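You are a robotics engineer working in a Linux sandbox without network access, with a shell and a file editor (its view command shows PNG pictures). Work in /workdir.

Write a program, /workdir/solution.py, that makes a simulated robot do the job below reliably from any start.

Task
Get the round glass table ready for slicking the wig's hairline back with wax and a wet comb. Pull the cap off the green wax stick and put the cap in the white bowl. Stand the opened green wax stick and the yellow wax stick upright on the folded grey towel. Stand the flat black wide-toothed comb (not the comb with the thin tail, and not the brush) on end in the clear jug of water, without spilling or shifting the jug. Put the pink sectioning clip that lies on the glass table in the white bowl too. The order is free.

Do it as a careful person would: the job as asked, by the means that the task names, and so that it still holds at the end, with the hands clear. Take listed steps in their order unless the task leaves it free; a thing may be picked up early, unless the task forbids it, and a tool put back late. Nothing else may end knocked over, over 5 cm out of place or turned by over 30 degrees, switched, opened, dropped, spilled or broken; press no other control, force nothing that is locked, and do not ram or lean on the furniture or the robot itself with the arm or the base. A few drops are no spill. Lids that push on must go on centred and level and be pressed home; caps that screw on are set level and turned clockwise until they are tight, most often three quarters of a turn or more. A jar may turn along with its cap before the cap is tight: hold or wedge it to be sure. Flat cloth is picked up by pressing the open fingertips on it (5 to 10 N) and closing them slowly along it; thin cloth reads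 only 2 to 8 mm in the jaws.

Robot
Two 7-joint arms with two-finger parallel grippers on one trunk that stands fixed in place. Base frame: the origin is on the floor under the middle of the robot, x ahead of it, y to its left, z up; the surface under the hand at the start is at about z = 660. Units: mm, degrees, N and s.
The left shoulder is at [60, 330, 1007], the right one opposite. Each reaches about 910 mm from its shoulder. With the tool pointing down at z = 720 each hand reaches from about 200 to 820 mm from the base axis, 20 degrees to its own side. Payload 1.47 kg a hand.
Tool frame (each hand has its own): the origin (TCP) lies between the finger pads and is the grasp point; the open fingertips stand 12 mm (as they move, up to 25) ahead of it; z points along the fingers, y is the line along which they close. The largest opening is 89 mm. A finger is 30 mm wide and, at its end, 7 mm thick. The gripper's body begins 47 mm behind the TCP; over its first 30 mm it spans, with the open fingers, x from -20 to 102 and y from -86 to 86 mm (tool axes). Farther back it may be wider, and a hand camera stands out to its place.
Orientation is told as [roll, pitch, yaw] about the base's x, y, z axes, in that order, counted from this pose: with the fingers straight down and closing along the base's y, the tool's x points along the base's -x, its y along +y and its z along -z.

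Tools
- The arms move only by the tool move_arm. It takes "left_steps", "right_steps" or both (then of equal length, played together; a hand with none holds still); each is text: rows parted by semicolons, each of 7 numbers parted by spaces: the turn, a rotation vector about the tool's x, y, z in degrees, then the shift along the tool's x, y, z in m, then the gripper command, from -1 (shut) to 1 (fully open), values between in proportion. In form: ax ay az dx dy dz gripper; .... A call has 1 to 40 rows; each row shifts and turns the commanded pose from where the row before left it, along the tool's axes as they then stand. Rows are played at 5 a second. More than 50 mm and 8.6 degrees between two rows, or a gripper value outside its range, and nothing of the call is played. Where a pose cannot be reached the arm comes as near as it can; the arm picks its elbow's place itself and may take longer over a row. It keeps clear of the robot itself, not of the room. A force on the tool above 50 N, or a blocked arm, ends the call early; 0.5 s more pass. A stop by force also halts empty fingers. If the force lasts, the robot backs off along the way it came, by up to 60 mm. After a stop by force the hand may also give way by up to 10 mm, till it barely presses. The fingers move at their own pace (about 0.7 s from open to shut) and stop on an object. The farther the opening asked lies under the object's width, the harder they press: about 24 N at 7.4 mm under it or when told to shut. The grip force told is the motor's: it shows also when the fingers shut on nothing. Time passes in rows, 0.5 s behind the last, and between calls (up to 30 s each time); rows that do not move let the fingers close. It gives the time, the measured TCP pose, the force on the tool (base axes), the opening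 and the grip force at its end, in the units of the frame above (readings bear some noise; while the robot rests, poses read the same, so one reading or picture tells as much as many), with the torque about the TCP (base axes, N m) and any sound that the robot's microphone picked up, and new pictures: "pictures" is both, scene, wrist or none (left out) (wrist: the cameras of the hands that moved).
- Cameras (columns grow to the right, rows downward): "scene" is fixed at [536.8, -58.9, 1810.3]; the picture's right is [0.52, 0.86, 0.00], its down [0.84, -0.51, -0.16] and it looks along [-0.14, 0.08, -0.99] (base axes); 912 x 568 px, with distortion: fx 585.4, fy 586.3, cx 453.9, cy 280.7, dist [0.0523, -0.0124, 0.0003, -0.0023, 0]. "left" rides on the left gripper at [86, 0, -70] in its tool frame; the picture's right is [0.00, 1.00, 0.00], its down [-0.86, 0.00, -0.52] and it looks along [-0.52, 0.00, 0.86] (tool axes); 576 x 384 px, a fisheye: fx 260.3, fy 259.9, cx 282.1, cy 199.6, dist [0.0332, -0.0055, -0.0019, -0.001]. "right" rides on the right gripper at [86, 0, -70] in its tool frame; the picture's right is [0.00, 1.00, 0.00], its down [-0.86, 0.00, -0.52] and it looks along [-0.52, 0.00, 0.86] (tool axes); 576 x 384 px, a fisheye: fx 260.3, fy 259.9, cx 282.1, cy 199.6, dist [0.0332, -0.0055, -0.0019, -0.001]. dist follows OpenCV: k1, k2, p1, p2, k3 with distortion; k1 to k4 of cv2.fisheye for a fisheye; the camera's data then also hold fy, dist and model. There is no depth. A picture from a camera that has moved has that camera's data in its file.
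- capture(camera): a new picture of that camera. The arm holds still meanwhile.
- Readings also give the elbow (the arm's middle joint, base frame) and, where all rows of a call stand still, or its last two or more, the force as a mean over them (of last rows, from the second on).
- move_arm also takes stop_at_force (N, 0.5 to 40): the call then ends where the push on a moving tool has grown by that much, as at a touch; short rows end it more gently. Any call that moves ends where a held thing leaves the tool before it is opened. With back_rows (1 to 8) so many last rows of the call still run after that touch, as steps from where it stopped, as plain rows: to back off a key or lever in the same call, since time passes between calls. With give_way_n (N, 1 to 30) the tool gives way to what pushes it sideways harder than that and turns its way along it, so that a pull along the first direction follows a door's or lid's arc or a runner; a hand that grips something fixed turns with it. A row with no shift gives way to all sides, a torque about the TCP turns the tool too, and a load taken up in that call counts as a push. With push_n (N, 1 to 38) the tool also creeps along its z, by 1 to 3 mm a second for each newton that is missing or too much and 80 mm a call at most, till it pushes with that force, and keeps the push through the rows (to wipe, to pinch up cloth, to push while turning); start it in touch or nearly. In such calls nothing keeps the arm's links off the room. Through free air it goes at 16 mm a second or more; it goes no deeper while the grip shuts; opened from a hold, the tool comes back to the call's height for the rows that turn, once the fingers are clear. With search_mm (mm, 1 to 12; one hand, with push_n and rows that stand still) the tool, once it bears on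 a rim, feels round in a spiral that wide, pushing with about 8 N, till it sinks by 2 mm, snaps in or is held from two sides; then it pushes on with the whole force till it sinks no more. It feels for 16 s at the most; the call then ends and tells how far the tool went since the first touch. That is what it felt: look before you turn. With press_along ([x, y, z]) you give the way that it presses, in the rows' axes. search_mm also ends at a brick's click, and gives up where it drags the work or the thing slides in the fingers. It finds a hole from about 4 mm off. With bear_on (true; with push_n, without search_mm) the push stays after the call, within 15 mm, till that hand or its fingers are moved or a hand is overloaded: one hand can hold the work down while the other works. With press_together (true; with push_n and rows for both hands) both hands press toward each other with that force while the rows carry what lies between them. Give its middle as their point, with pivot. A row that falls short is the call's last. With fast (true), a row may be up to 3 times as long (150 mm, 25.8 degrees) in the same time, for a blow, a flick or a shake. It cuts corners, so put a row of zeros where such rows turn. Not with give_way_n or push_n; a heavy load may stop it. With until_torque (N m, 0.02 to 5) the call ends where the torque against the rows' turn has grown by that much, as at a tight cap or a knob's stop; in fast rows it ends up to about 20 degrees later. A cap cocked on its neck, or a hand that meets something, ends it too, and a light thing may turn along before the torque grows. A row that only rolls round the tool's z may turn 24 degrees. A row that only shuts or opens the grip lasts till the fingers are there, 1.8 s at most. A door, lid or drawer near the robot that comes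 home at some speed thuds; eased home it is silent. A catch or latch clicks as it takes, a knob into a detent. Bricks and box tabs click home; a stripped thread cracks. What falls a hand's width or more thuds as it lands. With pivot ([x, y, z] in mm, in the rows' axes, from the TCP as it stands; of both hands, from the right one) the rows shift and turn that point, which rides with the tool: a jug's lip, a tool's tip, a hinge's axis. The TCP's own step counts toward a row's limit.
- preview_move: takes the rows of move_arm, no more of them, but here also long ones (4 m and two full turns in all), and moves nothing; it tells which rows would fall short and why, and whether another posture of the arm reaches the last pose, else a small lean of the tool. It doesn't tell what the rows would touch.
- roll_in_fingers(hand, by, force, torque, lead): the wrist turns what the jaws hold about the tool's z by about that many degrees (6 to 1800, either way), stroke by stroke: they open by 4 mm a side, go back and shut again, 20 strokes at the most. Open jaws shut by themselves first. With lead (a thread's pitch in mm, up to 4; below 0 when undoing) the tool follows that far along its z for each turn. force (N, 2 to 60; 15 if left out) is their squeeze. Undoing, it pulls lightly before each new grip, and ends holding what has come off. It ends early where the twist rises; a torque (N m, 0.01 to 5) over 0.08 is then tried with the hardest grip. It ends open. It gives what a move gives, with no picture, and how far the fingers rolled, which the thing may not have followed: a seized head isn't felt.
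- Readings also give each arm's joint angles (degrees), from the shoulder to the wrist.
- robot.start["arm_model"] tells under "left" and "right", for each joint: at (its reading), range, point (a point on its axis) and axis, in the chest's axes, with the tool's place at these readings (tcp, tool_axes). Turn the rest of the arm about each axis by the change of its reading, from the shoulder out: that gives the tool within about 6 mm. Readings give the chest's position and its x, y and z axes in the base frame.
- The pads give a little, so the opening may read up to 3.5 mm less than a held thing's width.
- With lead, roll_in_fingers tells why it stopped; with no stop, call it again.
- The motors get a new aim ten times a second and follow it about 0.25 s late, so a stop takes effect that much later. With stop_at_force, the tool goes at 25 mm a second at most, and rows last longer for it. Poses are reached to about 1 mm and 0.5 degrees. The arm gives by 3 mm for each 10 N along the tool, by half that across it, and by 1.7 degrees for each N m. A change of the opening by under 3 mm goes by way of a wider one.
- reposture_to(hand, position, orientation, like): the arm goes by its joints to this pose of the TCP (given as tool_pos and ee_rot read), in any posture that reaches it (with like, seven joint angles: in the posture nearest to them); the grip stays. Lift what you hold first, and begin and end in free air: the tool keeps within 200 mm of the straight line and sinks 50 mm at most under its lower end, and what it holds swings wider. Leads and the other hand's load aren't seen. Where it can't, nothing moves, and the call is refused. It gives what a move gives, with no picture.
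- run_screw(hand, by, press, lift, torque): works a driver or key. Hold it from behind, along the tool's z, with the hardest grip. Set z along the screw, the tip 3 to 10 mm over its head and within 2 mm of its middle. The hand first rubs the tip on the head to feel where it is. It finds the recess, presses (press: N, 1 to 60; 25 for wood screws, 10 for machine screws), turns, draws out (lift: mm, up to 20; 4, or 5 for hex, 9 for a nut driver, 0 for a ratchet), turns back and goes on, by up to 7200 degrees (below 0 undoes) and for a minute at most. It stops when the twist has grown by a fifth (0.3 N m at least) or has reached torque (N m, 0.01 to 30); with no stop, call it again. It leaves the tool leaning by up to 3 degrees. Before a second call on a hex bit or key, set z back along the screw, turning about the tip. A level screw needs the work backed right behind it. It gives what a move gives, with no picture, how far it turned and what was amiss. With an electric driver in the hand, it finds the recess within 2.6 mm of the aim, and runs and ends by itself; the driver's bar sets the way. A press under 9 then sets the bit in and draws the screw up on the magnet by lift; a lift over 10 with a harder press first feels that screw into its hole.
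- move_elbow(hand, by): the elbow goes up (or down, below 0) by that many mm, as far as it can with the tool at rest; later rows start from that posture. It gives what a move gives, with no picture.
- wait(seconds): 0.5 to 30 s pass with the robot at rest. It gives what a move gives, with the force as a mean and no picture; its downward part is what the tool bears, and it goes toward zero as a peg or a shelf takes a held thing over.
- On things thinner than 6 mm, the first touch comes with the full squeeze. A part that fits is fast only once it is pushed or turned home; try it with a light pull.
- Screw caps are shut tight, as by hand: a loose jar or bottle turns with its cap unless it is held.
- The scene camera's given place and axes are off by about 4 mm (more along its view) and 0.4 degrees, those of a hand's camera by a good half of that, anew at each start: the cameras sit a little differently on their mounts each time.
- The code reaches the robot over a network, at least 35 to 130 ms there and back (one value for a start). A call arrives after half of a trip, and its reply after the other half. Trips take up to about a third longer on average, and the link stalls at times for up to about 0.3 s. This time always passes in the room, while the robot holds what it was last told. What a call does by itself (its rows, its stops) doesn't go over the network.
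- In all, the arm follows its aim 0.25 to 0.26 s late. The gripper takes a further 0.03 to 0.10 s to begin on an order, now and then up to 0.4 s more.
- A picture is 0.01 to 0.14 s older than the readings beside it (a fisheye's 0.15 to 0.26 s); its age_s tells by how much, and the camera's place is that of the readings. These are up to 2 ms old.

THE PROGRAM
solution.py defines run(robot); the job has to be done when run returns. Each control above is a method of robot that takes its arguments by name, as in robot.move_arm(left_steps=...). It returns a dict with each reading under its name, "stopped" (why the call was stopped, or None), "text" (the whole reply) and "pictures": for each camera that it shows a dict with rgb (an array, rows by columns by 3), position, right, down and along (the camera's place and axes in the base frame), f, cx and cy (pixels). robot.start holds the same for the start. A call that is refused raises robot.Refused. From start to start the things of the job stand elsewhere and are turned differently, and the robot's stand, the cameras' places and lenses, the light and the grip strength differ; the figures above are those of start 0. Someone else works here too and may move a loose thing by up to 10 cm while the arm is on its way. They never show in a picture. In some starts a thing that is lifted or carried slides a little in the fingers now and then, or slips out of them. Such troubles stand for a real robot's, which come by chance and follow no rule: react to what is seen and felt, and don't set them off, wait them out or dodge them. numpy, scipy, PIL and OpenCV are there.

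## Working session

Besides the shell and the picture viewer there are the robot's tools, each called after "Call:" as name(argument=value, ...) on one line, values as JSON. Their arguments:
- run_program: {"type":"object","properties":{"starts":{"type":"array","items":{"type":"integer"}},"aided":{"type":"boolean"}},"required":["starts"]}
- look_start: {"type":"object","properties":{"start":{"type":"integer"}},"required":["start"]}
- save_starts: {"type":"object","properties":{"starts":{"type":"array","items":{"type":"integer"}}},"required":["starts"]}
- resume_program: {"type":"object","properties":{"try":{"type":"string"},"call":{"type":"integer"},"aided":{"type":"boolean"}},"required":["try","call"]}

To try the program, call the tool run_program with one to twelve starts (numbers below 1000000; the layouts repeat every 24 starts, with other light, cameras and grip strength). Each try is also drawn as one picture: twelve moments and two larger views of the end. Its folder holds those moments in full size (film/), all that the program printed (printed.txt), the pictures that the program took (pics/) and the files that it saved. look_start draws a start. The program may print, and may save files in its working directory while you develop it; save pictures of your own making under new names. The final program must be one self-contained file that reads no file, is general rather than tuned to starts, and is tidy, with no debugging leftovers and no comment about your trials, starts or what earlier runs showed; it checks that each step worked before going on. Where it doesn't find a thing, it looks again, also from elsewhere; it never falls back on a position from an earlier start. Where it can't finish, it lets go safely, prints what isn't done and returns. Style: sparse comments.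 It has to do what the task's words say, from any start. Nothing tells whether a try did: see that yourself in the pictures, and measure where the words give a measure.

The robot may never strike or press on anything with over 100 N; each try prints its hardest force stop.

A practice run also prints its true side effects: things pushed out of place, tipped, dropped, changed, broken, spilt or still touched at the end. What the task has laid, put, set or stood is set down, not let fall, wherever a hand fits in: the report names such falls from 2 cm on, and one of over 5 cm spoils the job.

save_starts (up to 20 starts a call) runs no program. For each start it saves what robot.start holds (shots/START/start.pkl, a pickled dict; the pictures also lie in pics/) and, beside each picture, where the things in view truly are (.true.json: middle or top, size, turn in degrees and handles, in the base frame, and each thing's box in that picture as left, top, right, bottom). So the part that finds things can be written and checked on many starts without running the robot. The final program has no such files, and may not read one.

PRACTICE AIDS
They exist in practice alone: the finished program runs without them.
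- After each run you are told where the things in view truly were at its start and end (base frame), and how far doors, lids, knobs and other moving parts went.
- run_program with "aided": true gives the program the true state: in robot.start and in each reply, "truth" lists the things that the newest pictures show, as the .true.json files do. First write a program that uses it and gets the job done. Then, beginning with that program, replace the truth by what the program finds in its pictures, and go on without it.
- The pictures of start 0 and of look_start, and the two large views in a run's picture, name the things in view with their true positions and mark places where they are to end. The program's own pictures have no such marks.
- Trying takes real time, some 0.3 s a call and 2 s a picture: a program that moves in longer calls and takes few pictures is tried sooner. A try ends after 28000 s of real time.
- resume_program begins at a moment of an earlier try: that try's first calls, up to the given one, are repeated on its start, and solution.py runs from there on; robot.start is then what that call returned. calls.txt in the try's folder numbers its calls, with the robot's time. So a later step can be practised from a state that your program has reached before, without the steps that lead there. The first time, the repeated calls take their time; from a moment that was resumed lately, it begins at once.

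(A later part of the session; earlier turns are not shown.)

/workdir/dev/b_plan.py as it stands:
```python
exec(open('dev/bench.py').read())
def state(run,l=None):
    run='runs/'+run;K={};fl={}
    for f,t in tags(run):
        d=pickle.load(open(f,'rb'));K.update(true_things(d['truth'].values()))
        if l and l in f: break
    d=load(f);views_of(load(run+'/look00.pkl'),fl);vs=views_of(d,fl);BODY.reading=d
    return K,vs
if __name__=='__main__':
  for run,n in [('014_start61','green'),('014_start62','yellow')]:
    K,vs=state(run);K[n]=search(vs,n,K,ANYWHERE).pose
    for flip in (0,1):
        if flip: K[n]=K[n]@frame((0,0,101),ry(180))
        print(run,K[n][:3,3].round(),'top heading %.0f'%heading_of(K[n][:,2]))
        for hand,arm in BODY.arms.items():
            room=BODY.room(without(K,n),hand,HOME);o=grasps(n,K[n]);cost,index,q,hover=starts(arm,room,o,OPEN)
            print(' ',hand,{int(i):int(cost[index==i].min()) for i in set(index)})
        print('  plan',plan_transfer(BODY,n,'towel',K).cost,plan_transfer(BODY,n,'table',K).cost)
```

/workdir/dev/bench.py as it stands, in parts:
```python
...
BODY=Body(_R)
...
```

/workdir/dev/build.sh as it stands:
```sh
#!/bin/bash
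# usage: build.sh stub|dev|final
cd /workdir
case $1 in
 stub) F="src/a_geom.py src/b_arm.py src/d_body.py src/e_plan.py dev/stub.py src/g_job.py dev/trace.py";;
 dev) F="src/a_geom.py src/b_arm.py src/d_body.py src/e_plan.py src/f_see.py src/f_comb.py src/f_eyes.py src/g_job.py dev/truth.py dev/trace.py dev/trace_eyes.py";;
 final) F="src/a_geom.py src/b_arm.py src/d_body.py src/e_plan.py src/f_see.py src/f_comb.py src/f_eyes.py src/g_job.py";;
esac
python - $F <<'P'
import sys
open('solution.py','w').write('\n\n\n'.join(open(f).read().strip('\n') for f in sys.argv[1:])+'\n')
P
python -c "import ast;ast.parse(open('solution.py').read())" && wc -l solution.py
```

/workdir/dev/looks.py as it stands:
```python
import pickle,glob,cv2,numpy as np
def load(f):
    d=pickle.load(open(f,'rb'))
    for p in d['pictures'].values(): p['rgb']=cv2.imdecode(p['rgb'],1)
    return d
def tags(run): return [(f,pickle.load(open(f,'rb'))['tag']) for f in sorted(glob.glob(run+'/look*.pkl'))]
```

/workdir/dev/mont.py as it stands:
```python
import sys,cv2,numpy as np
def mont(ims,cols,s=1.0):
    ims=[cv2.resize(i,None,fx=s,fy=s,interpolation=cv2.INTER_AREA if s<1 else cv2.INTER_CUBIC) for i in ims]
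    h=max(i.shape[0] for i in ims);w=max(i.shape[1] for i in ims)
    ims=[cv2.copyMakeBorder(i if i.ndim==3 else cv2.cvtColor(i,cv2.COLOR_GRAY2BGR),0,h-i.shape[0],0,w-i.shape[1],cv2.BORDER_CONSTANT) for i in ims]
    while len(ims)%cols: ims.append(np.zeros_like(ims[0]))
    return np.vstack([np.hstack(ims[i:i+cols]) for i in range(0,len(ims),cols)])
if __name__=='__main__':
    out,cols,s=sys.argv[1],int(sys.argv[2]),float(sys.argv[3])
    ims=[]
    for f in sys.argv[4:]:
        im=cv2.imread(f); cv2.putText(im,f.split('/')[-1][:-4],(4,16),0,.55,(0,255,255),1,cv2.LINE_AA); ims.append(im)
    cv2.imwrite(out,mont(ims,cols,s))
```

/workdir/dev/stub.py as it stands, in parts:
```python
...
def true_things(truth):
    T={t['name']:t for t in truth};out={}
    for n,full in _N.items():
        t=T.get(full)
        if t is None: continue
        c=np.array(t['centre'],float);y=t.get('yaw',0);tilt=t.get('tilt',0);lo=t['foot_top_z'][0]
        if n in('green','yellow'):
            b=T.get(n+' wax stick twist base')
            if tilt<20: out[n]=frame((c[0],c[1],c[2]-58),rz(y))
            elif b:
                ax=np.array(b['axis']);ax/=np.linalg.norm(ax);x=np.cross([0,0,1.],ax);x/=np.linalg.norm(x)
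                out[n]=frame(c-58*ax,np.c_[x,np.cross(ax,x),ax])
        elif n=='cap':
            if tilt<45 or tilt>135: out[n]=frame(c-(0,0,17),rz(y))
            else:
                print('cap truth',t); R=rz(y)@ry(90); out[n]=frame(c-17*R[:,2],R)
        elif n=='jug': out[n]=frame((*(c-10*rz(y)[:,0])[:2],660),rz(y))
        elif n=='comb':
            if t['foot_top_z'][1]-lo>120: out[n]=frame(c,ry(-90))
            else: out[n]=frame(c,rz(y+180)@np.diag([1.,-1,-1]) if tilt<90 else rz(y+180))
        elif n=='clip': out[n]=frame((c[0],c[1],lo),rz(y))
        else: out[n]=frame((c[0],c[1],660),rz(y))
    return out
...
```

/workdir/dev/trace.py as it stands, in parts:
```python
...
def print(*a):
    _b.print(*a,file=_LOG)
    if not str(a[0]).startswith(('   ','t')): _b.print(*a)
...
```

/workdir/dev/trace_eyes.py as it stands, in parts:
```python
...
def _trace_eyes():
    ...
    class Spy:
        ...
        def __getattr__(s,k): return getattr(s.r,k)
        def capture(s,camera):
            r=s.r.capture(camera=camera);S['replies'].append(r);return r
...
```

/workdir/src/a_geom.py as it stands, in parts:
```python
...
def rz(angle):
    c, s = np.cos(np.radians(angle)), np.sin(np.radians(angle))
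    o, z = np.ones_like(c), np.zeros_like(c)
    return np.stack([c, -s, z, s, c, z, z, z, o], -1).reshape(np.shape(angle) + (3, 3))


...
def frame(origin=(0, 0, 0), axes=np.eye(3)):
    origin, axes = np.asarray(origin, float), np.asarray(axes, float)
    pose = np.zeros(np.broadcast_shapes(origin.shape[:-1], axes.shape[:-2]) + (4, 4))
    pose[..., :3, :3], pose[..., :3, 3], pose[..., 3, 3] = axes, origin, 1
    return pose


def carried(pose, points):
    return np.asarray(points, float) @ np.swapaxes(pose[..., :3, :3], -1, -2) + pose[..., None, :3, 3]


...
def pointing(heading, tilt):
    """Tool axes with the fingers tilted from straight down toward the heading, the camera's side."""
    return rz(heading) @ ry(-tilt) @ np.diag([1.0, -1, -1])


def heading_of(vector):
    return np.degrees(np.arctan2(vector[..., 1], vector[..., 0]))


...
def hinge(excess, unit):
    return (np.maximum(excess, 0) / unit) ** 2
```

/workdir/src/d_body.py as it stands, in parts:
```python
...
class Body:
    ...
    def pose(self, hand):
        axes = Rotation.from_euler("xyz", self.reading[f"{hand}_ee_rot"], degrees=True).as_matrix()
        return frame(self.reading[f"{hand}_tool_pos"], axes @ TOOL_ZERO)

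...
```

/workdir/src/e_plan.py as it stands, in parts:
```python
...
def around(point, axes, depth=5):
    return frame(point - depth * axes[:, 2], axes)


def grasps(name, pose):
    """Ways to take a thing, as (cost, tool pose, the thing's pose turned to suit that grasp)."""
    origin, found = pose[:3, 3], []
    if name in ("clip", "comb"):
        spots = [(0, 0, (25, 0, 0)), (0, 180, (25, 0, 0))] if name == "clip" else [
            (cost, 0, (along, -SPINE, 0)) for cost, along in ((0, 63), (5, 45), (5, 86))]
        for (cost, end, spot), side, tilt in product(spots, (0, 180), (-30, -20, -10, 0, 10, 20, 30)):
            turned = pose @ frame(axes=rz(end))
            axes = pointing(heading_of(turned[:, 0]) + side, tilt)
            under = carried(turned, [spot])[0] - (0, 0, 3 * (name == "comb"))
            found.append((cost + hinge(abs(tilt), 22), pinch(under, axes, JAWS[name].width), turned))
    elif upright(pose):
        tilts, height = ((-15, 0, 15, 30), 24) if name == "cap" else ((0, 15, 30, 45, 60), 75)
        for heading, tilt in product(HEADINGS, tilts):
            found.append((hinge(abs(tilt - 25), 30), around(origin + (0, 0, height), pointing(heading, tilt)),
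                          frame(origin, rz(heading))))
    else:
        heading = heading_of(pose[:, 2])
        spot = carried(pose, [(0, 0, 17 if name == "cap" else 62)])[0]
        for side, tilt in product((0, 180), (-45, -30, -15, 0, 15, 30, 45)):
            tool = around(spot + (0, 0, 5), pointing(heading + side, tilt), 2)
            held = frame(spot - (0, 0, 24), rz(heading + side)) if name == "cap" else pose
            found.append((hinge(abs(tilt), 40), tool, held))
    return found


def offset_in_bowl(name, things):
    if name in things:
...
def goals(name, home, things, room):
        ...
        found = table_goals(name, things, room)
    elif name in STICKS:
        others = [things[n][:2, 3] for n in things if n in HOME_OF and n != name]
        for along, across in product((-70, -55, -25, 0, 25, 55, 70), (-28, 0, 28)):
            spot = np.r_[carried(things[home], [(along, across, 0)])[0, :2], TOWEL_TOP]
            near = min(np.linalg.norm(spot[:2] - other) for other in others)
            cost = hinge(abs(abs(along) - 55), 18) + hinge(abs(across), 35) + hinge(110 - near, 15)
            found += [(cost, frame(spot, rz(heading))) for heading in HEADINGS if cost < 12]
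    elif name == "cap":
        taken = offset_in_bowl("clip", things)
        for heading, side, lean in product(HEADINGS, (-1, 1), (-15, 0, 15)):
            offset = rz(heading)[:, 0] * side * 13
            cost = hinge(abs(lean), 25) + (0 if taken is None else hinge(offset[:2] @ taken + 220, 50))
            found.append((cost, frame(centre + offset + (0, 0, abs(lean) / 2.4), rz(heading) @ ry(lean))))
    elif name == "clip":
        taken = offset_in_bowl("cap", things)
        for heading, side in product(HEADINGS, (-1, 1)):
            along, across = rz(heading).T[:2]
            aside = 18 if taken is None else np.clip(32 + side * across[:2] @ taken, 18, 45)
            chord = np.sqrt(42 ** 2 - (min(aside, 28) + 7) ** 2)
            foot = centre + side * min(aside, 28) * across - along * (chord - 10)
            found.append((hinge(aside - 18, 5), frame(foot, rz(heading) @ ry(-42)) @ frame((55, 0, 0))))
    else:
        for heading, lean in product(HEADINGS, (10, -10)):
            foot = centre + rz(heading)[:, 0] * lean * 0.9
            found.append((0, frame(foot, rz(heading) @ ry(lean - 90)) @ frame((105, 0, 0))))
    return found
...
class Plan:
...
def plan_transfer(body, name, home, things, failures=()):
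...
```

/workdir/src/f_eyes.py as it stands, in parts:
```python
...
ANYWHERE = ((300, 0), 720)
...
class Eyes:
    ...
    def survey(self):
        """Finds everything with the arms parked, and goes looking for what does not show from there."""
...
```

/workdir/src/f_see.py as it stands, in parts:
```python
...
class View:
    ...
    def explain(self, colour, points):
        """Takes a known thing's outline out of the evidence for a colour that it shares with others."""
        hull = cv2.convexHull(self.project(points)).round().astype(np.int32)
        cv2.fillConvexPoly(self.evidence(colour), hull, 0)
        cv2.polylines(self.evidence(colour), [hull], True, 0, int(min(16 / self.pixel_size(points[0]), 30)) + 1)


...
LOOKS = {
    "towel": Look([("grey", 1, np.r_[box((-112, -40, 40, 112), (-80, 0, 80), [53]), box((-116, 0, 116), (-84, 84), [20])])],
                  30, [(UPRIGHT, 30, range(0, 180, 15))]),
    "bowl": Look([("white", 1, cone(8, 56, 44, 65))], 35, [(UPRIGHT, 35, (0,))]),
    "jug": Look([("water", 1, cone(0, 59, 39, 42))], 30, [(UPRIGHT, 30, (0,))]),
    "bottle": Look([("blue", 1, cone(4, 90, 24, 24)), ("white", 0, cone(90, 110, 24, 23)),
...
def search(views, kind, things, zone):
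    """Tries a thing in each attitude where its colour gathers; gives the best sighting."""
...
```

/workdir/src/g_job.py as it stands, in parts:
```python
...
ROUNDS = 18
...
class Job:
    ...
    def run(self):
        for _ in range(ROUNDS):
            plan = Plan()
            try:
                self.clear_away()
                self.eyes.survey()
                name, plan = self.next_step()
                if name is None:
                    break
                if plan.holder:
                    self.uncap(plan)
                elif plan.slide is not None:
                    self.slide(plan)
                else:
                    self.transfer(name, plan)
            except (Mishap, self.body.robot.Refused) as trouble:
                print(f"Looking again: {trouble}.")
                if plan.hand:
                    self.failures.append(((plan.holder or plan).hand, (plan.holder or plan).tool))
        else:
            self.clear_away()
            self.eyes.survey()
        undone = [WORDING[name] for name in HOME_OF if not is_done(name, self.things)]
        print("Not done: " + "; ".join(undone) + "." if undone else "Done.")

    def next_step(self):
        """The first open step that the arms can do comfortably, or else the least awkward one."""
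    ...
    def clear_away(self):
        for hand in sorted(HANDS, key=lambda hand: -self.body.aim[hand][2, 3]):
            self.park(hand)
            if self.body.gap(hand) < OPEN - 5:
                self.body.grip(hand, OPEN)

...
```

Call:
run_program(starts=[63,64,65,66,67], aided=true)

```text
start 63: the program ran to its end; ended at 341 s after 206 calls; force stops 0; side effects: wide comb was dropped, not set down; wax stick green/cap was dropped, not set down; picture: runs/015_start63/film.png
truly, at the start (base frame, mm): green hair wax stick middle [396.0, -113.0, 718.0], turned 45.0 degrees; tint bowl middle [332.0, 18.0, 689.0], turned 18.0 degrees; folded hand towel middle [540.0, 144.0, 687.0], turned 152.0 degrees; yellow hair wax stick middle [495.0, -322.0, 718.0], turned 23.0 degrees; wide-tooth comb middle [415.0, 374.0, 663.0], turned 77.0 degrees; water jug middle [719.0, -36.0, 717.0], turned 1.0 degrees; sectioning clip middle [358.0, -211.0, 665.0], turned 128.0 degrees; wax stick cap middle [396.0, -113.0, 766.0], turned 45.0 degrees; yellow stick wax middle [495.0, -322.0, 760.0], slid to 8.0 (shut 0.0, open 8.0); pink clip jaw middle [358.0, -211.0, 672.0], turned to -0.0 degrees (shut 0.0, open 28.0); foam mousse pump middle [673.0, 388.0, 821.0], slid to -0.0 (shut 0.0, open 13.0); green wax stick twist base middle [396.0, -113.0, 666.0], turned to -0.0 degrees (shut 0.0, open 540.0); yellow wax stick twist base middle [495.0, -322.0, 666.0], turned to 540.0 degrees (shut 0.0, open 540.0); foam mousse bottle middle [672.0, 389.0, 733.0], turned 45.0 degrees
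truly, at the end (base frame, mm): green hair wax stick middle [591.0, 120.0, 774.0], turned 15.0 degrees; tint bowl middle [329.0, 23.0, 689.0], turned 14.0 degrees; folded hand towel middle [540.0, 144.0, 687.0], turned 152.0 degrees; yellow hair wax stick middle [499.0, 177.0, 774.0], turned 8.0 degrees; wide-tooth comb middle [711.0, -9.0, 756.0], turned -92.0 degrees; water jug middle [719.0, -36.0, 717.0], turned 1.0 degrees; sectioning clip middle [328.0, 46.0, 697.0], turned -26.0 degrees; yellow stick wax middle [499.0, 177.0, 815.0], slid to 8.0 (shut 0.0, open 8.0); foam mousse pump middle [673.0, 388.0, 821.0], slid to -0.0 (shut 0.0, open 13.0); yellow wax stick twist base middle [499.0, 177.0, 721.0], turned to 539.6 degrees (shut 0.0, open 540.0)
truly, parts that move: yellow stick wax slides from 0 (shut) to 8 (open) mm: 8 at the start, 8 to 8 on the way, 8 at the end; pink clip jaw turns from 0 (shut) to 28 (open) degrees: -0 at the start, -0 to -0 on the way, -0 at the end; foam mousse pump slides from 0 (shut) to 13 (open) mm: -0 at the start, -0 to -0 on the way, -0 at the end; green wax stick twist base turns from 0 (shut) to 540 (open) degrees: -0 at the start, -0 to 0.8 on the way, 0.8 at the end; yellow wax stick twist base turns from 0 (shut) to 540 (open) degrees: 540 at the start, 539.6 to 540 on the way, 539.6 at the end
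DROP cap 2 6 [324.   5. 810.]
Looking again: the cap slipped out of the fingers.
DROP clip 9 17 [334. -53. 811.]
Looking again: the clip slipped out of the fingers.
DROP comb 20 40 [517. 156. 963.]
Looking again: the comb slipped out of the fingers.
Not done: the cap is not in the bowl.

start 64: the program ran to its end; ended at 343 s after 204 calls; force stops 0; side effects: none; picture: runs/015_start64/film.png
truly, at the start (base frame, mm): green hair wax stick middle [467.0, -113.0, 718.0], turned 45.0 degrees; tint bowl middle [333.0, -8.0, 689.0], turned -18.0 degrees; folded hand towel middle [703.0, 126.0, 687.0], turned 45.0 degrees; yellow hair wax stick middle [565.0, -322.0, 718.0], turned 23.0 degrees; wide-tooth comb middle [410.0, 311.0, 663.0], turned 131.0 degrees; water jug middle [872.0, -42.0, 717.0], turned 89.0 degrees; sectioning clip middle [399.0, -226.0, 665.0], turned -151.0 degrees; yellow stick wax middle [565.0, -322.0, 760.0], slid to 8.0 (shut 0.0, open 8.0); wax stick cap middle [467.0, -113.0, 766.0], turned 45.0 degrees; yellow wax stick twist base middle [565.0, -322.0, 666.0], turned to 540.0 degrees (shut 0.0, open 540.0); pink clip jaw middle [399.0, -226.0, 672.0], turned to -0.0 degrees (shut 0.0, open 28.0); green wax stick twist base middle [467.0, -113.0, 666.0], turned to -0.0 degrees (shut 0.0, open 540.0); tail comb middle [714.0, -311.0, 662.0], turned 70.0 degrees
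truly, at the end (base frame, mm): green hair wax stick middle [748.0, 173.0, 774.0], turned 44.0 degrees; tint bowl middle [332.0, -5.0, 689.0], turned -13.0 degrees; folded hand towel middle [703.0, 126.0, 687.0], turned 45.0 degrees; yellow hair wax stick middle [658.0, 90.0, 774.0], turned -57.0 degrees; wide-tooth comb middle [744.0, 123.0, 736.0], turned -63.0 degrees; water jug middle [872.0, -42.0, 717.0], turned 89.0 degrees; sectioning clip middle [302.0, -20.0, 701.0], turned 167.0 degrees
truly, parts that move: yellow stick wax slides from 0 (shut) to 8 (open) mm: 8 at the start, 8 to 8 on the way, 8 at the end; yellow wax stick twist base turns from 0 (shut) to 540 (open) degrees: 540 at the start, 538.2 to 540 on the way, 538.3 at the end; pink clip jaw turns from 0 (shut) to 28 (open) degrees: -0 at the start, -0 to 0.1 on the way, -0 at the end; green wax stick twist base turns from 0 (shut) to 540 (open) degrees: -0 at the start, -0 to 0.2 on the way, 0.2 at the end; foam mousse pump slides from 0 (shut) to 13 (open) mm: -0 at the start, -0 to -0 on the way, -0 at the end
Looking again: the left arm did not get to its posture.
DROP cap 30 32 [342.   3. 803.]
Looking again: the cap slipped out of the fingers.
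DROP clip 14 16 [301. -22. 831.]
Looking again: the clip slipped out of the fingers.
DROP comb 32 36 [ 791.  -44. 1082.]
Looking again: the comb slipped out of the fingers.
Not done: the comb does not stand in the jug.

start 65: the program ran to its end; ended at 689 s after 377 calls; force stops 0; side effects: wax stick green/cap was dropped, not set down; wide comb was dropped, not set down; picture: runs/015_start65/film.png
truly, at the start (base frame, mm): green hair wax stick middle [537.0, -113.0, 718.0], turned 45.0 degrees; tint bowl middle [427.0, -55.0, 689.0], turned -152.0 degrees; folded hand towel middle [745.0, 175.0, 687.0], turned 48.0 degrees; yellow hair wax stick middle [636.0, -322.0, 718.0], turned 23.0 degrees; wide-tooth comb middle [488.0, 251.0, 663.0], turned 136.0 degrees; water jug middle [860.0, 16.0, 717.0], turned -78.0 degrees; sectioning clip middle [551.0, 12.0, 665.0], turned 132.0 degrees; wax stick cap middle [537.0, -113.0, 766.0], turned 45.0 degrees; yellow stick wax middle [636.0, -322.0, 760.0], slid to 8.0 (shut 0.0, open 8.0); green wax stick twist base middle [537.0, -113.0, 666.0], turned to -0.0 degrees (shut 0.0, open 540.0); yellow wax stick twist base middle [636.0, -322.0, 666.0], turned to 540.0 degrees (shut 0.0, open 540.0); pink clip jaw middle [551.0, 12.0, 672.0], turned to -0.0 degrees (shut 0.0, open 28.0)
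truly, at the end (base frame, mm): green hair wax stick middle [697.0, 133.0, 774.0], turned 74.0 degrees; tint bowl middle [427.0, -55.0, 689.0], turned -152.0 degrees; folded hand towel middle [745.0, 175.0, 687.0], turned 48.0 degrees; yellow hair wax stick middle [776.0, 215.0, 774.0], turned -70.0 degrees; wide-tooth comb middle [843.0, 3.0, 756.0], turned 57.0 degrees; water jug middle [860.0, 16.0, 717.0], turned -78.0 degrees; sectioning clip middle [430.0, -78.0, 699.0], turned 152.0 degrees
truly, parts that move: yellow stick wax slides from 0 (shut) to 8 (open) mm: 8 at the start, 8 to 8 on the way, 8 at the end; green wax stick twist base turns from 0 (shut) to 540 (open) degrees: -0 at the start, -0 to 0.3 on the way, 0 at the end; yellow wax stick twist base turns from 0 (shut) to 540 (open) degrees: 540 at the start, 539.9 to 540 on the way, 539.9 at the end; pink clip jaw turns from 0 (shut) to 28 (open) degrees: -0 at the start, -0 to -0 on the way, -0 at the end; foam mousse pump slides from 0 (shut) to 13 (open) mm: -0 at the start, -0 to -0 on the way, -0 at the end
DROP cap 6 7 [428. -50. 802.]
Looking again: the cap slipped out of the fingers.
DROP clip 7 14 [491. -47. 815.]
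Looking again: the clip slipped out of the fingers.
DROP comb 15 32 [624. 173. 995.]
Looking again: the comb slipped out of the fingers.
Looking again: stopped in row 4 (left hand): the force on the tool changed by as much as was asked; the commanded pose now lies on the row's line, as far along as the tool got.
Looking again: stopped in row 4 (left hand): the force on the tool changed by as much as was asked; the commanded pose now lies on the row's line, as far along as the tool got.
Looking again: stopped in row 3 (left hand): the force on the tool changed by as much as was asked; the commanded pose now lies on the row's line, as far along as the tool got.
Looking again: stopped in row 4 (left hand): the force on the tool changed by as much as was asked; the commanded pose now lies on the row's line, as far along as the tool got.
Looking again: stopped in row 3 (left hand): the force on the tool changed by as much as was asked; the commanded pose now lies on the row's line, as far along as the tool got.
Looking again: stopped in row 4 (left hand): the force on the tool changed by as much as was asked; the commanded pose now lies on the row's line, as far along as the tool got.
Looking again: stopped in row 2 (left hand): the force on the tool changed by as much as was asked; the commanded pose now lies on the row's line, as far along as the tool got.
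Done.

start 66: the program ran to its end; ended at 338 s after 205 calls; force stops 0; side effects: none; picture: runs/015_start66/film.png
truly, at the start (base frame, mm): green hair wax stick middle [560.0, -100.0, 718.0], turned 90.0 degrees; tint bowl middle [429.0, -129.0, 689.0], turned -89.0 degrees; folded hand towel middle [482.0, 217.0, 687.0], turned 13.0 degrees; yellow hair wax stick middle [777.0, -177.0, 718.0], turned 68.0 degrees; wide-tooth comb middle [244.0, 181.0, 663.0], turned 110.0 degrees; water jug middle [749.0, -8.0, 717.0], turned 106.0 degrees; sectioning clip middle [635.0, -166.0, 665.0], turned -16.0 degrees; wax stick cap middle [560.0, -100.0, 766.0], turned 90.0 degrees; foam mousse pump middle [401.0, 450.0, 821.0], slid to -0.0 (shut 0.0, open 13.0); foam mousse bottle middle [400.0, 450.0, 733.0], turned 90.0 degrees; green wax stick twist base middle [560.0, -100.0, 666.0], turned to -0.0 degrees (shut 0.0, open 540.0)
truly, at the end (base frame, mm): green hair wax stick middle [532.0, 230.0, 774.0], turned 179.0 degrees; tint bowl middle [429.0, -129.0, 689.0], turned -90.0 degrees; folded hand towel middle [482.0, 217.0, 687.0], turned 13.0 degrees; yellow hair wax stick middle [424.0, 206.0, 774.0], turned 99.0 degrees; wide-tooth comb middle [774.0, -2.0, 756.0], turned -144.0 degrees; water jug middle [749.0, -8.0, 717.0], turned 106.0 degrees; sectioning clip middle [416.0, -135.0, 695.0], turned 82.0 degrees; foam mousse pump middle [401.0, 450.0, 821.0], slid to -0.0 (shut 0.0, open 13.0); yellow stick wax middle [424.0, 206.0, 815.0], slid to 8.0 (shut 0.0, open 8.0); foam mousse bottle middle [400.0, 450.0, 733.0], turned 90.0 degrees; yellow wax stick twist base middle [424.0, 206.0, 721.0], turned to 540.0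 degrees (shut 0.0, open 540.0); green wax stick twist base middle [532.0, 230.0, 721.0], turned to 0.3 degrees (shut 0.0, open 540.0)
truly, parts that move: foam mousse pump slides from 0 (shut) to 13 (open) mm: -0 at the start, -0 to -0 on the way, -0 at the end; green wax stick twist base turns from 0 (shut) to 540 (open) degrees: -0 at the start, -0 to 0.3 on the way, 0.3 at the end; pink clip jaw turns from 0 (shut) to 28 (open) degrees: -0 at the start, -0 to 8 on the way, -0 at the end; yellow stick wax slides from 0 (shut) to 8 (open) mm: 8 at the start, 8 to 8 on the way, 8 at the end; yellow wax stick twist base turns from 0 (shut) to 540 (open) degrees: 540 at the start, 539.6 to 540 on the way, 540 at the end
DROP cap 5 8 [ 424. -137.  801.]
Looking again: the cap slipped out of the fingers.
DROP clip 9 36 [ 604. -155.  799.]
Looking again: the clip slipped out of the fingers.
DROP comb 8 32 [334. 108. 879.]
Looking again: the comb slipped out of the fingers.
Not done: the cap is not in the bowl.

start 67: the program ran to its end; ended at 400 s after 237 calls; force stops 0; side effects: none; picture: runs/015_start67/film.png
truly, at the start (base frame, mm): green hair wax stick middle [560.0, -50.0, 718.0], turned 90.0 degrees; tint bowl middle [403.0, -74.0, 689.0], turned -84.0 degrees; folded hand towel middle [508.0, 196.0, 687.0], turned -4.0 degrees; yellow hair wax stick middle [777.0, -127.0, 718.0], turned 68.0 degrees; wide-tooth comb middle [215.0, 213.0, 663.0], turned 60.0 degrees; water jug middle [865.0, 277.0, 717.0], turned -109.0 degrees; sectioning clip middle [671.0, -84.0, 665.0], turned 68.0 degrees; wax stick cap middle [560.0, -50.0, 766.0], turned 90.0 degrees; foam mousse pump middle [401.0, 500.0, 821.0], slid to -0.0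 (shut 0.0, open 13.0); green wax stick twist base middle [560.0, -50.0, 666.0], turned to -0.0 degrees (shut 0.0, open 540.0); foam mousse bottle middle [400.0, 500.0, 733.0], turned 90.0 degrees; pink clip jaw middle [671.0, -84.0, 672.0], turned to -0.0 degrees (shut 0.0, open 28.0); yellow stick wax middle [777.0, -127.0, 760.0], slid to 8.0 (shut 0.0, open 8.0)
truly, at the end (base frame, mm): green hair wax stick middle [562.0, 196.0, 774.0], turned -15.0 degrees; tint bowl middle [404.0, -74.0, 689.0], turned -84.0 degrees; folded hand towel middle [508.0, 196.0, 687.0], turned -4.0 degrees; yellow hair wax stick middle [450.0, 203.0, 774.0], turned 70.0 degrees; wide-tooth comb middle [849.0, 268.0, 756.0], turned 43.0 degrees; water jug middle [865.0, 277.0, 717.0], turned -109.0 degrees; sectioning clip middle [403.0, -53.0, 695.0], turned -29.0 degrees; foam mousse pump middle [401.0, 500.0, 821.0], slid to -0.0 (shut 0.0, open 13.0); yellow stick wax middle [450.0, 203.0, 815.0], slid to 8.0 (shut 0.0, open 8.0); foam mousse bottle middle [400.0, 500.0, 733.0], turned 90.0 degrees; yellow wax stick twist base middle [450.0, 203.0, 721.0], turned to 539.8 degrees (shut 0.0, open 540.0)
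truly, parts that move: foam mousse pump slides from 0 (shut) to 13 (open) mm: -0 at the start, -0 to -0 on the way, -0 at the end; green wax stick twist base turns from 0 (shut) to 540 (open) degrees: -0 at the start, -0 to 0.1 on the way, -0 at the end; pink clip jaw turns from 0 (shut) to 28 (open) degrees: -0 at the start, -0 to -0 on the way, -0 at the end; yellow stick wax slides from 0 (shut) to 8 (open) mm: 8 at the start, 8 to 8 on the way, 8 at the end; yellow wax stick twist base turns from 0 (shut) to 540 (open) degrees: 540 at the start, 539.8 to 540 on the way, 539.8 at the end
DROP cap 6 9 [400. -61. 804.]
Looking again: the cap slipped out of the fingers.
DROP clip 23 29 [414. -58. 825.]
Looking again: the clip slipped out of the fingers.
Looking again: the comb is not where it was.
DROP comb 27 34 [268. 127. 806.]
Looking again: the comb slipped out of the fingers.
Looking again: something is in the way to the comb.
Done.
```

```bash
cd /workdir && for s in 63 66; do echo == $s; sed -n "/^DROP cap/,\$p" runs/015_start$s/log.txt | grep -E "cap:|tour|cannot|stopped" | cut -c1-170 | head -9; done; echo == 64;  head -22 runs/015_start64/log.txt | tail -8| cut -c1-170; echo == 65; sed -n "/^DROP comb/,\$p" runs/015_start65/log.txt | grep -E "comb:|STEP|touch" | cut -c1-150 | head -14;  python - <<'P'
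import cv2,glob,sys;sys.path.insert(0,'dev')
from mont import mont
from looks import *
ims=[]
for s,k in ((63,2),(66,2),(64,-1),(65,-4)):
    S=[f for f,t in tags('runs/015_start%d'%s) if t=='survey'];d=load(S[k]);p=d['pictures']['scene']
    print(s,[(t['name'],t['centre'],t['tilt']) for t in d['truth'].values() if t['name'] in('wax stick cap','wide-tooth comb') and 'tilt' in t])
    ims.append(cv2.resize(p['rgb'][60:520,220:700,::-1],None,fx=1.2,fy=1.2))
cv2.imwrite('out/m.png',mont(ims,2,1))
P
```

```text
== 63
      cap: ANY cap q0.80 s0.86 v0.9 e5.6 -> at [341. -66. 684.]
      cap: cap q0.87 s0.91 v1.1 e4.9 -> at [344. -59. 684.]
      cap: cap q0.86 s0.91 v1.1 e4.9 -> kept
      cap: cap q0.86 s0.89 v1.1 e5.2 -> kept
      cap: cap q0.84 s0.91 v1.1 e5.0 -> kept
      cap: cap q0.84 s0.90 v1.1 e5.0 -> kept
      cap: cap q0.84 s0.90 v1.1 e5.1 -> kept
== 66
      cap: ANY cap q0.88 s0.82 v1.3 e5.7 -> at [ 486. -202.  684.]
      cap: cap q0.88 s0.82 v1.3 e5.7 -> kept
      cap: cap q0.88 s0.81 v1.3 e5.7 -> kept
      cap: cap q0.89 s0.81 v1.3 e5.6 -> at [ 486. -202.  684.]
      cap: cap q0.88 s0.81 v1.3 e5.8 -> kept
      cap: cap q0.89 s0.81 v1.3 e5.6 -> at [ 487. -201.  684.]
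      cap: cap q0.89 s0.81 v1.3 e5.6 -> kept
== 64
t9 STEP cap right cost 3.2 bowl
Looking again: the left arm did not get to its posture.
   look01 survey t31 cpu18 shift [4. 4. 0.]
      towel: towel q0.80 s0.98 v1.8 e6.0 -> kept ERR 5
      bowl: bowl q0.88 s0.92 v1.8 e5.2 -> kept ERR 6
      jug: jug q0.88 s1.00 v2.4 e5.7 -> at [874. -50. 660.] ERR 2
      bottle: bottle q0.63 s0.90 v0.7 e8.6 -> kept
      yellow: yellow q0.72 s0.80 v1.1 e7.1 -> kept ERR 3
== 65
      comb: ANY comb q0.52 s1.00 v2.5 e4.7 -> at [630. 246. 663.] ERR 18
t254 STEP comb left cost 13.1 slide
      comb: comb q0.50 s1.00 v1.4 e3.7 -> at [616. 244. 663.] ERR 11
      comb: comb q0.46 s1.00 v1.1 e2.9 -> kept ERR 11
      comb: comb q0.50 s0.89 v1.0 e3.6 -> kept ERR 11
   t281 l [579. 287. 715.] gap 65.7 touch 
      comb: comb q0.58 s1.00 v2.5 e6.5 ANY comb q0.50 s1.00 v2.5 e4.7 -> at [623. 258. 663.] ERR 4
t288 STEP comb left cost 11.9 slide
      comb: comb q0.52 s1.00 v1.4 e3.7 -> at [617. 250. 663.] ERR 7
      comb: comb q0.56 s1.00 v1.2 e2.9 -> at [609. 246. 663.] ERR 15
      comb: comb q0.57 s0.96 v1.1 e3.0 -> at [619. 255. 663.] ERR 2
   t315 l [595. 303. 713.] gap 65.9 touch 
      comb: comb q0.63 s1.00 v2.8 e6.5 -> kept ERR 2
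t322 STEP comb left cost 12.2 slide
63 [('wide-tooth comb', [415.0, 374.0, 663.0], 0)]
66 [('wide-tooth comb', [244.0, 181.0, 663.0], 0)]
64 [('wide-tooth comb', [744.0, 123.0, 736.0], 80)]
65 [('wide-tooth comb', [576.0, 182.0, 663.0], 180)]
```

View /workdir/out/m.png

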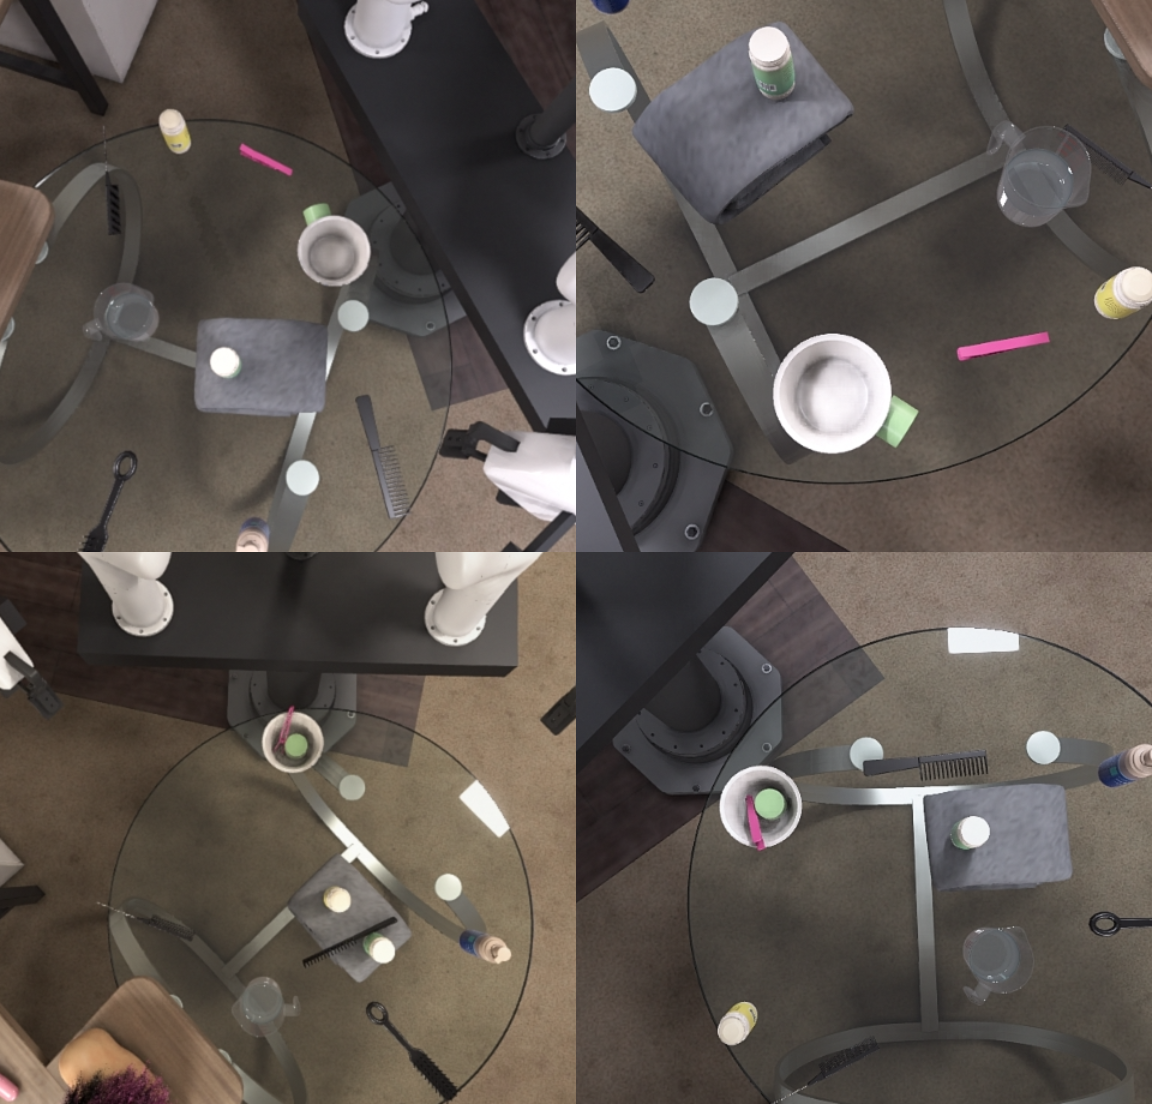

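```bash
cd /workdir && python - <<'P'
s=open('src/e_plan.py').read()
a=s.index('    else:\n        heading = heading_of(pose[:, 2])');b=s.index('    return found\n\n\ndef offset_in_bowl')
s=s[:a]+'''    elif name == "cap":
        spot = carried(pose, [(0, 0, 17)])[0]
        for side, tilt, shift in product((0, 90, 180, 270), range(-45, 46, 15), (0, -11, 11)):
            heading = heading_of(pose[:, 2]) + side
            tool = around(spot + rz(heading) @ (shift, 0, 5), pointing(heading, tilt), 2)
            found.append((hinge(abs(tilt), 40) + abs(shift) / 3, tool, frame(spot - (0, 0, 24), rz(heading))))
    else:
        spot = carried(pose, [(0, 0, 62)])[0] + (0, 0, 5)
        for side, tilt in product((0, 180), range(-45, 46, 15)):
            found.append((hinge(abs(tilt), 40), around(spot, pointing(heading_of(pose[:, 2]) + side, tilt), 2), pose))
'''+s[b:]
open('src/e_plan.py','w').write(s)
s=open('src/g_job.py').read()
s=s.replace('''        for _ in range(ROUNDS):
            plan = Plan()''','''        for rounds_left in range(ROUNDS, -1, -1):
            plan = Plan()''')
s=s.replace('''                name, plan = self.next_step()
''','''                name, plan = self.next_step() if rounds_left else (None, plan)
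''')
s=s.replace('''        else:
            self.clear_away()
            self.eyes.survey()
        undone''','''        undone''')
open('src/g_job.py','w').write(s)
P
python - <<'P'
exec(open('dev/b_plan.py').read().split("if __name__")[0])
for run in ('015_start63','015_start66'):
    K,vs=state(run)
    for v in vs: v.explain('green',carried(K['green'],LOOKS['green'].parts[0][2]))
    K['cap']=search(vs,'cap',K,ANYWHERE).pose;t=time.time();p=plan_transfer(BODY,'cap','bowl',K);print(run,K['cap'][:3,3].round(),p.cost,p.hand,time.time()-t)
P
head -24 runs/015_start64/calls.txt | tr '\n' ';'; ls runs/015_start64
```

```text
cap truth {'name': 'wax stick cap', 'centre': [322.0, -60.0, 685.0], 'size': [49.0, 49.0, 34.0], 'yaw': -10.0, 'tilt': 90, 'foot_top_z': [651.0, 718.0]}
cap truth {'name': 'wax stick cap', 'centre': [322.0, -60.0, 685.0], 'size': [49.0, 49.0, 34.0], 'yaw': -10.0, 'tilt': 90, 'foot_top_z': [651.0, 718.0]}
cap truth {'name': 'wax stick cap', 'centre': [322.0, -60.0, 685.0], 'size': [49.0, 49.0, 34.0], 'yaw': -10.0, 'tilt': 90, 'foot_top_z': [651.0, 718.0]}
cap truth {'name': 'wax stick cap', 'centre': [322.0, -60.0, 685.0], 'size': [49.0, 49.0, 34.0], 'yaw': -10.0, 'tilt': 90, 'foot_top_z': [651.0, 718.0]}
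cap truth {'name': 'wax stick cap', 'centre': [322.0, -60.0, 685.0], 'size': [49.0, 49.0, 34.0], 'yaw': -10.0, 'tilt': 90, 'foot_top_z': [651.0, 718.0]}
cap truth {'name': 'wax stick cap', 'centre': [322.0, -60.0, 685.0], 'size': [49.0, 49.0, 34.0], 'yaw': -10.0, 'tilt': 90, 'foot_top_z': [651.0, 718.0]}
cap truth {'name': 'wax stick cap', 'centre': [322.0, -60.0, 685.0], 'size': [49.0, 49.0, 34.0], 'yaw': -10.0, 'tilt': 90, 'foot_top_z': [651.0, 718.0]}
cap truth {'name': 'wax stick cap', 'centre': [322.0, -60.0, 685.0], 'size': [49.0, 49.0, 34.0], 'yaw': -10.0, 'tilt': 90, 'foot_top_z': [651.0, 718.0]}
cap truth {'name': 'wax stick cap', 'centre': [322.0, -60.0, 685.0], 'size': [49.0, 49.0, 34.0], 'yaw': -10.0, 'tilt': 90, 'foot_top_z': [651.0, 718.0]}
cap truth {'name': 'wax stick cap', 'centre': [322.0, -60.0, 685.0], 'size': [49.0, 49.0, 34.0], 'yaw': -10.0, 'tilt': 90, 'foot_top_z': [651.0, 718.0]}
cap truth {'name': 'wax stick cap', 'centre': [322.0, -60.0, 685.0], 'size': [49.0, 49.0, 34.0], 'yaw': -10.0, 'tilt': 90, 'foot_top_z': [651.0, 718.0]}
cap truth {'name': 'wax stick cap', 'centre': [322.0, -58.0, 684.0], 'size': [49.0, 49.0, 34.0], 'yaw': -12.0, 'tilt': 90, 'foot_top_z': [651.0, 718.0]}
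cap truth {'name': 'wax stick cap', 'centre': [322.0, -58.0, 684.0], 'size': [49.0, 49.0, 34.0], 'yaw': -12.0, 'tilt': 90, 'foot_top_z': [651.0, 718.0]}
cap truth {'name': 'wax stick cap', 'centre': [322.0, -58.0, 684.0], 'size': [49.0, 49.0, 34.0], 'yaw': -12.0, 'tilt': 90, 'foot_top_z': [651.0, 718.0]}
cap truth {'name': 'wax stick cap', 'centre': [322.0, -58.0, 684.0], 'size': [49.0, 49.0, 34.0], 'yaw': -12.0, 'tilt': 90, 'foot_top_z': [651.0, 718.0]}
cap truth {'name': 'wax stick cap', 'centre': [325.0, -59.0, 685.0], 'size': [49.0, 49.0, 34.0], 'yaw': -12.0, 'tilt': 90, 'foot_top_z': [650.0, 719.0]}
cap truth {'name': 'wax stick cap', 'centre': [325.0, -59.0, 685.0], 'size': [49.0, 49.0, 34.0], 'yaw': -12.0, 'tilt': 90, 'foot_top_z': [650.0, 719.0]}
cap truth {'name': 'wax stick cap', 'centre': [325.0, -59.0, 685.0], 'size': [49.0, 49.0, 34.0], 'yaw': -12.0, 'tilt': 90, 'foot_top_z': [650.0, 719.0]}
cap truth {'name': 'wax stick cap', 'centre': [325.0, -59.0, 685.0], 'size': [49.0, 49.0, 34.0], 'yaw': -12.0, 'tilt': 90, 'foot_top_z': [650.0, 719.0]}
cap truth {'name': 'wax stick cap', 'centre': [325.0, -59.0, 685.0], 'size': [49.0, 49.0, 34.0], 'yaw': -12.0, 'tilt': 90, 'foot_top_z': [650.0, 719.0]}
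cap truth {'name': 'wax stick cap', 'centre': [325.0, -59.0, 685.0], 'size': [49.0, 49.0, 34.0], 'yaw': -12.0, 'tilt': 90, 'foot_top_z': [650.0, 719.0]}
015_start63 [326. -71. 684.] 29.327562248561243 right 3.5641555786132812
cap truth {'name': 'wax stick cap', 'centre': [479.0, -188.0, 684.0], 'size': [49.0, 49.0, 34.0], 'yaw': 31.0, 'tilt': 90, 'foot_top_z': [650.0, 719.0]}
cap truth {'name': 'wax stick cap', 'centre': [479.0, -188.0, 684.0], 'size': [49.0, 49.0, 34.0], 'yaw': 31.0, 'tilt': 90, 'foot_top_z': [650.0, 719.0]}
cap truth {'name': 'wax stick cap', 'centre': [479.0, -188.0, 684.0], 'size': [49.0, 49.0, 34.0], 'yaw': 31.0, 'tilt': 90, 'foot_top_z': [650.0, 719.0]}
cap truth {'name': 'wax stick cap', 'centre': [479.0, -188.0, 684.0], 'size': [49.0, 49.0, 34.0], 'yaw': 31.0, 'tilt': 90, 'foot_top_z': [650.0, 719.0]}
cap truth {'name': 'wax stick cap', 'centre': [479.0, -188.0, 684.0], 'size': [49.0, 49.0, 34.0], 'yaw': 31.0, 'tilt': 90, 'foot_top_z': [650.0, 719.0]}
cap truth {'name': 'wax stick cap', 'centre': [479.0, -188.0, 684.0], 'size': [49.0, 49.0, 34.0], 'yaw': 31.0, 'tilt': 90, 'foot_top_z': [650.0, 719.0]}
cap truth {'name': 'wax stick cap', 'centre': [479.0, -188.0, 684.0], 'size': [49.0, 49.0, 34.0], 'yaw': 31.0, 'tilt': 90, 'foot_top_z': [650.0, 719.0]}
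cap truth {'name': 'wax stick cap', 'centre': [479.0, -188.0, 684.0], 'size': [49.0, 49.0, 34.0], 'yaw': 31.0, 'tilt': 90, 'foot_top_z': [650.0, 719.0]}
cap truth {'name': 'wax stick cap', 'centre': [479.0, -188.0, 684.0], 'size': [49.0, 49.0, 34.0], 'yaw': 31.0, 'tilt': 90, 'foot_top_z': [650.0, 719.0]}
cap truth {'name': 'wax stick cap', 'centre': [479.0, -188.0, 684.0], 'size': [49.0, 49.0, 34.0], 'yaw': 31.0, 'tilt': 90, 'foot_top_z': [650.0, 719.0]}
cap truth {'name': 'wax stick cap', 'centre': [479.0, -188.0, 684.0], 'size': [49.0, 49.0, 34.0], 'yaw': 31.0, 'tilt': 90, 'foot_top_z': [650.0, 719.0]}
cap truth {'name': 'wax stick cap', 'centre': [479.0, -188.0, 684.0], 'size': [49.0, 49.0, 34.0], 'yaw': 31.0, 'tilt': 90, 'foot_top_z': [650.0, 719.0]}
cap truth {'name': 'wax stick cap', 'centre': [479.0, -188.0, 684.0], 'size': [49.0, 49.0, 34.0], 'yaw': 31.0, 'tilt': 90, 'foot_top_z': [650.0, 719.0]}
cap truth {'name': 'wax stick cap', 'centre': [480.0, -187.0, 684.0], 'size': [49.0, 49.0, 34.0], 'yaw': 31.0, 'tilt': 90, 'foot_top_z': [650.0, 719.0]}
cap truth {'name': 'wax stick cap', 'centre': [480.0, -187.0, 684.0], 'size': [49.0, 49.0, 34.0], 'yaw': 31.0, 'tilt': 90, 'foot_top_z': [650.0, 719.0]}
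cap truth {'name': 'wax stick cap', 'centre': [480.0, -187.0, 684.0], 'size': [49.0, 49.0, 34.0], 'yaw': 31.0, 'tilt': 90, 'foot_top_z': [650.0, 719.0]}
cap truth {'name': 'wax stick cap', 'centre': [480.0, -187.0, 684.0], 'size': [49.0, 49.0, 34.0], 'yaw': 31.0, 'tilt': 90, 'foot_top_z': [650.0, 719.0]}
cap truth {'name': 'wax stick cap', 'centre': [480.0, -187.0, 684.0], 'size': [49.0, 49.0, 34.0], 'yaw': 31.0, 'tilt': 90, 'foot_top_z': [650.0, 719.0]}
cap truth {'name': 'wax stick cap', 'centre': [480.0, -187.0, 684.0], 'size': [49.0, 49.0, 34.0], 'yaw': 31.0, 'tilt': 90, 'foot_top_z': [650.0, 719.0]}
015_start66 [ 473. -174.  684.] 14.283786761347502 right 3.3081836700439453
1 2.2 s reposture_to;2 4.3 s reposture_to;3 6.6 s reposture_to;4 8.8 s reposture_to;5 8.8 s capture;6 9.1 s capture;7 9.2 s capture;8 26.9 s move_arm;9 29.1 s reposture_to;10 31.2 s reposture_to;11 31.3 s capture;12 31.5 s capture;13 31.6 s capture;14 35.2 s move_arm;15 37.4 s reposture_to;16 39.5 s reposture_to;17 39.5 s preview_move;18 40.7 s move_arm;19 40.7 s capture;20 43.3 s move_arm;21 43.4 s capture;22 45.4 s move_arm;23 45.5 s capture;24 46.9 s move_arm;calls.txt
film
film.png
log.txt
look00.pkl
look01.pkl
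look02.pkl
look03.pkl
look04.pkl
look05.pkl
look06.pkl
look07.pkl
look08.pkl
look09.pkl
look10.pkl
look11.pkl
look12.pkl
look13.pkl
look14.pkl
look15.pkl
look16.pkl
look17.pkl
look18.pkl
look19.pkl
look20.pkl
look21.pkl
look22.pkl
look23.pkl
look24.pkl
look25.pkl
look26.pkl
look27.pkl
look28.pkl
look29.pkl
look30.pkl
look31.pkl
look32.pkl
look33.pkl
moves.pkl
pics
printed.txt
solution.py
```

```bash
cd /workdir && sed -i "s/print('cap truth',t)/pass/" dev/stub.py && grep -c "cap truth" dev/stub.py; python - <<'P'
s=open('dev/trace_eyes.py').read()
s=s.replace("        def capture(s,camera):","""        def reposture_to(s,**k):
            try: return s.r.reposture_to(**k)
            except s.r.Refused as e: print('   refused',k['hand'],np.round(k['position']),np.round(k['like']),str(e)[:150]);raise
        def capture(s,camera):""")
open('dev/trace_eyes.py','w').write(s)
P
dev/build.sh dev; du -sh runs; df -h /workdir | tail -1
```

```text
0
1660 solution.py
2.0G	runs
/dev/vda        252G  3.6G   78G   5% /
```

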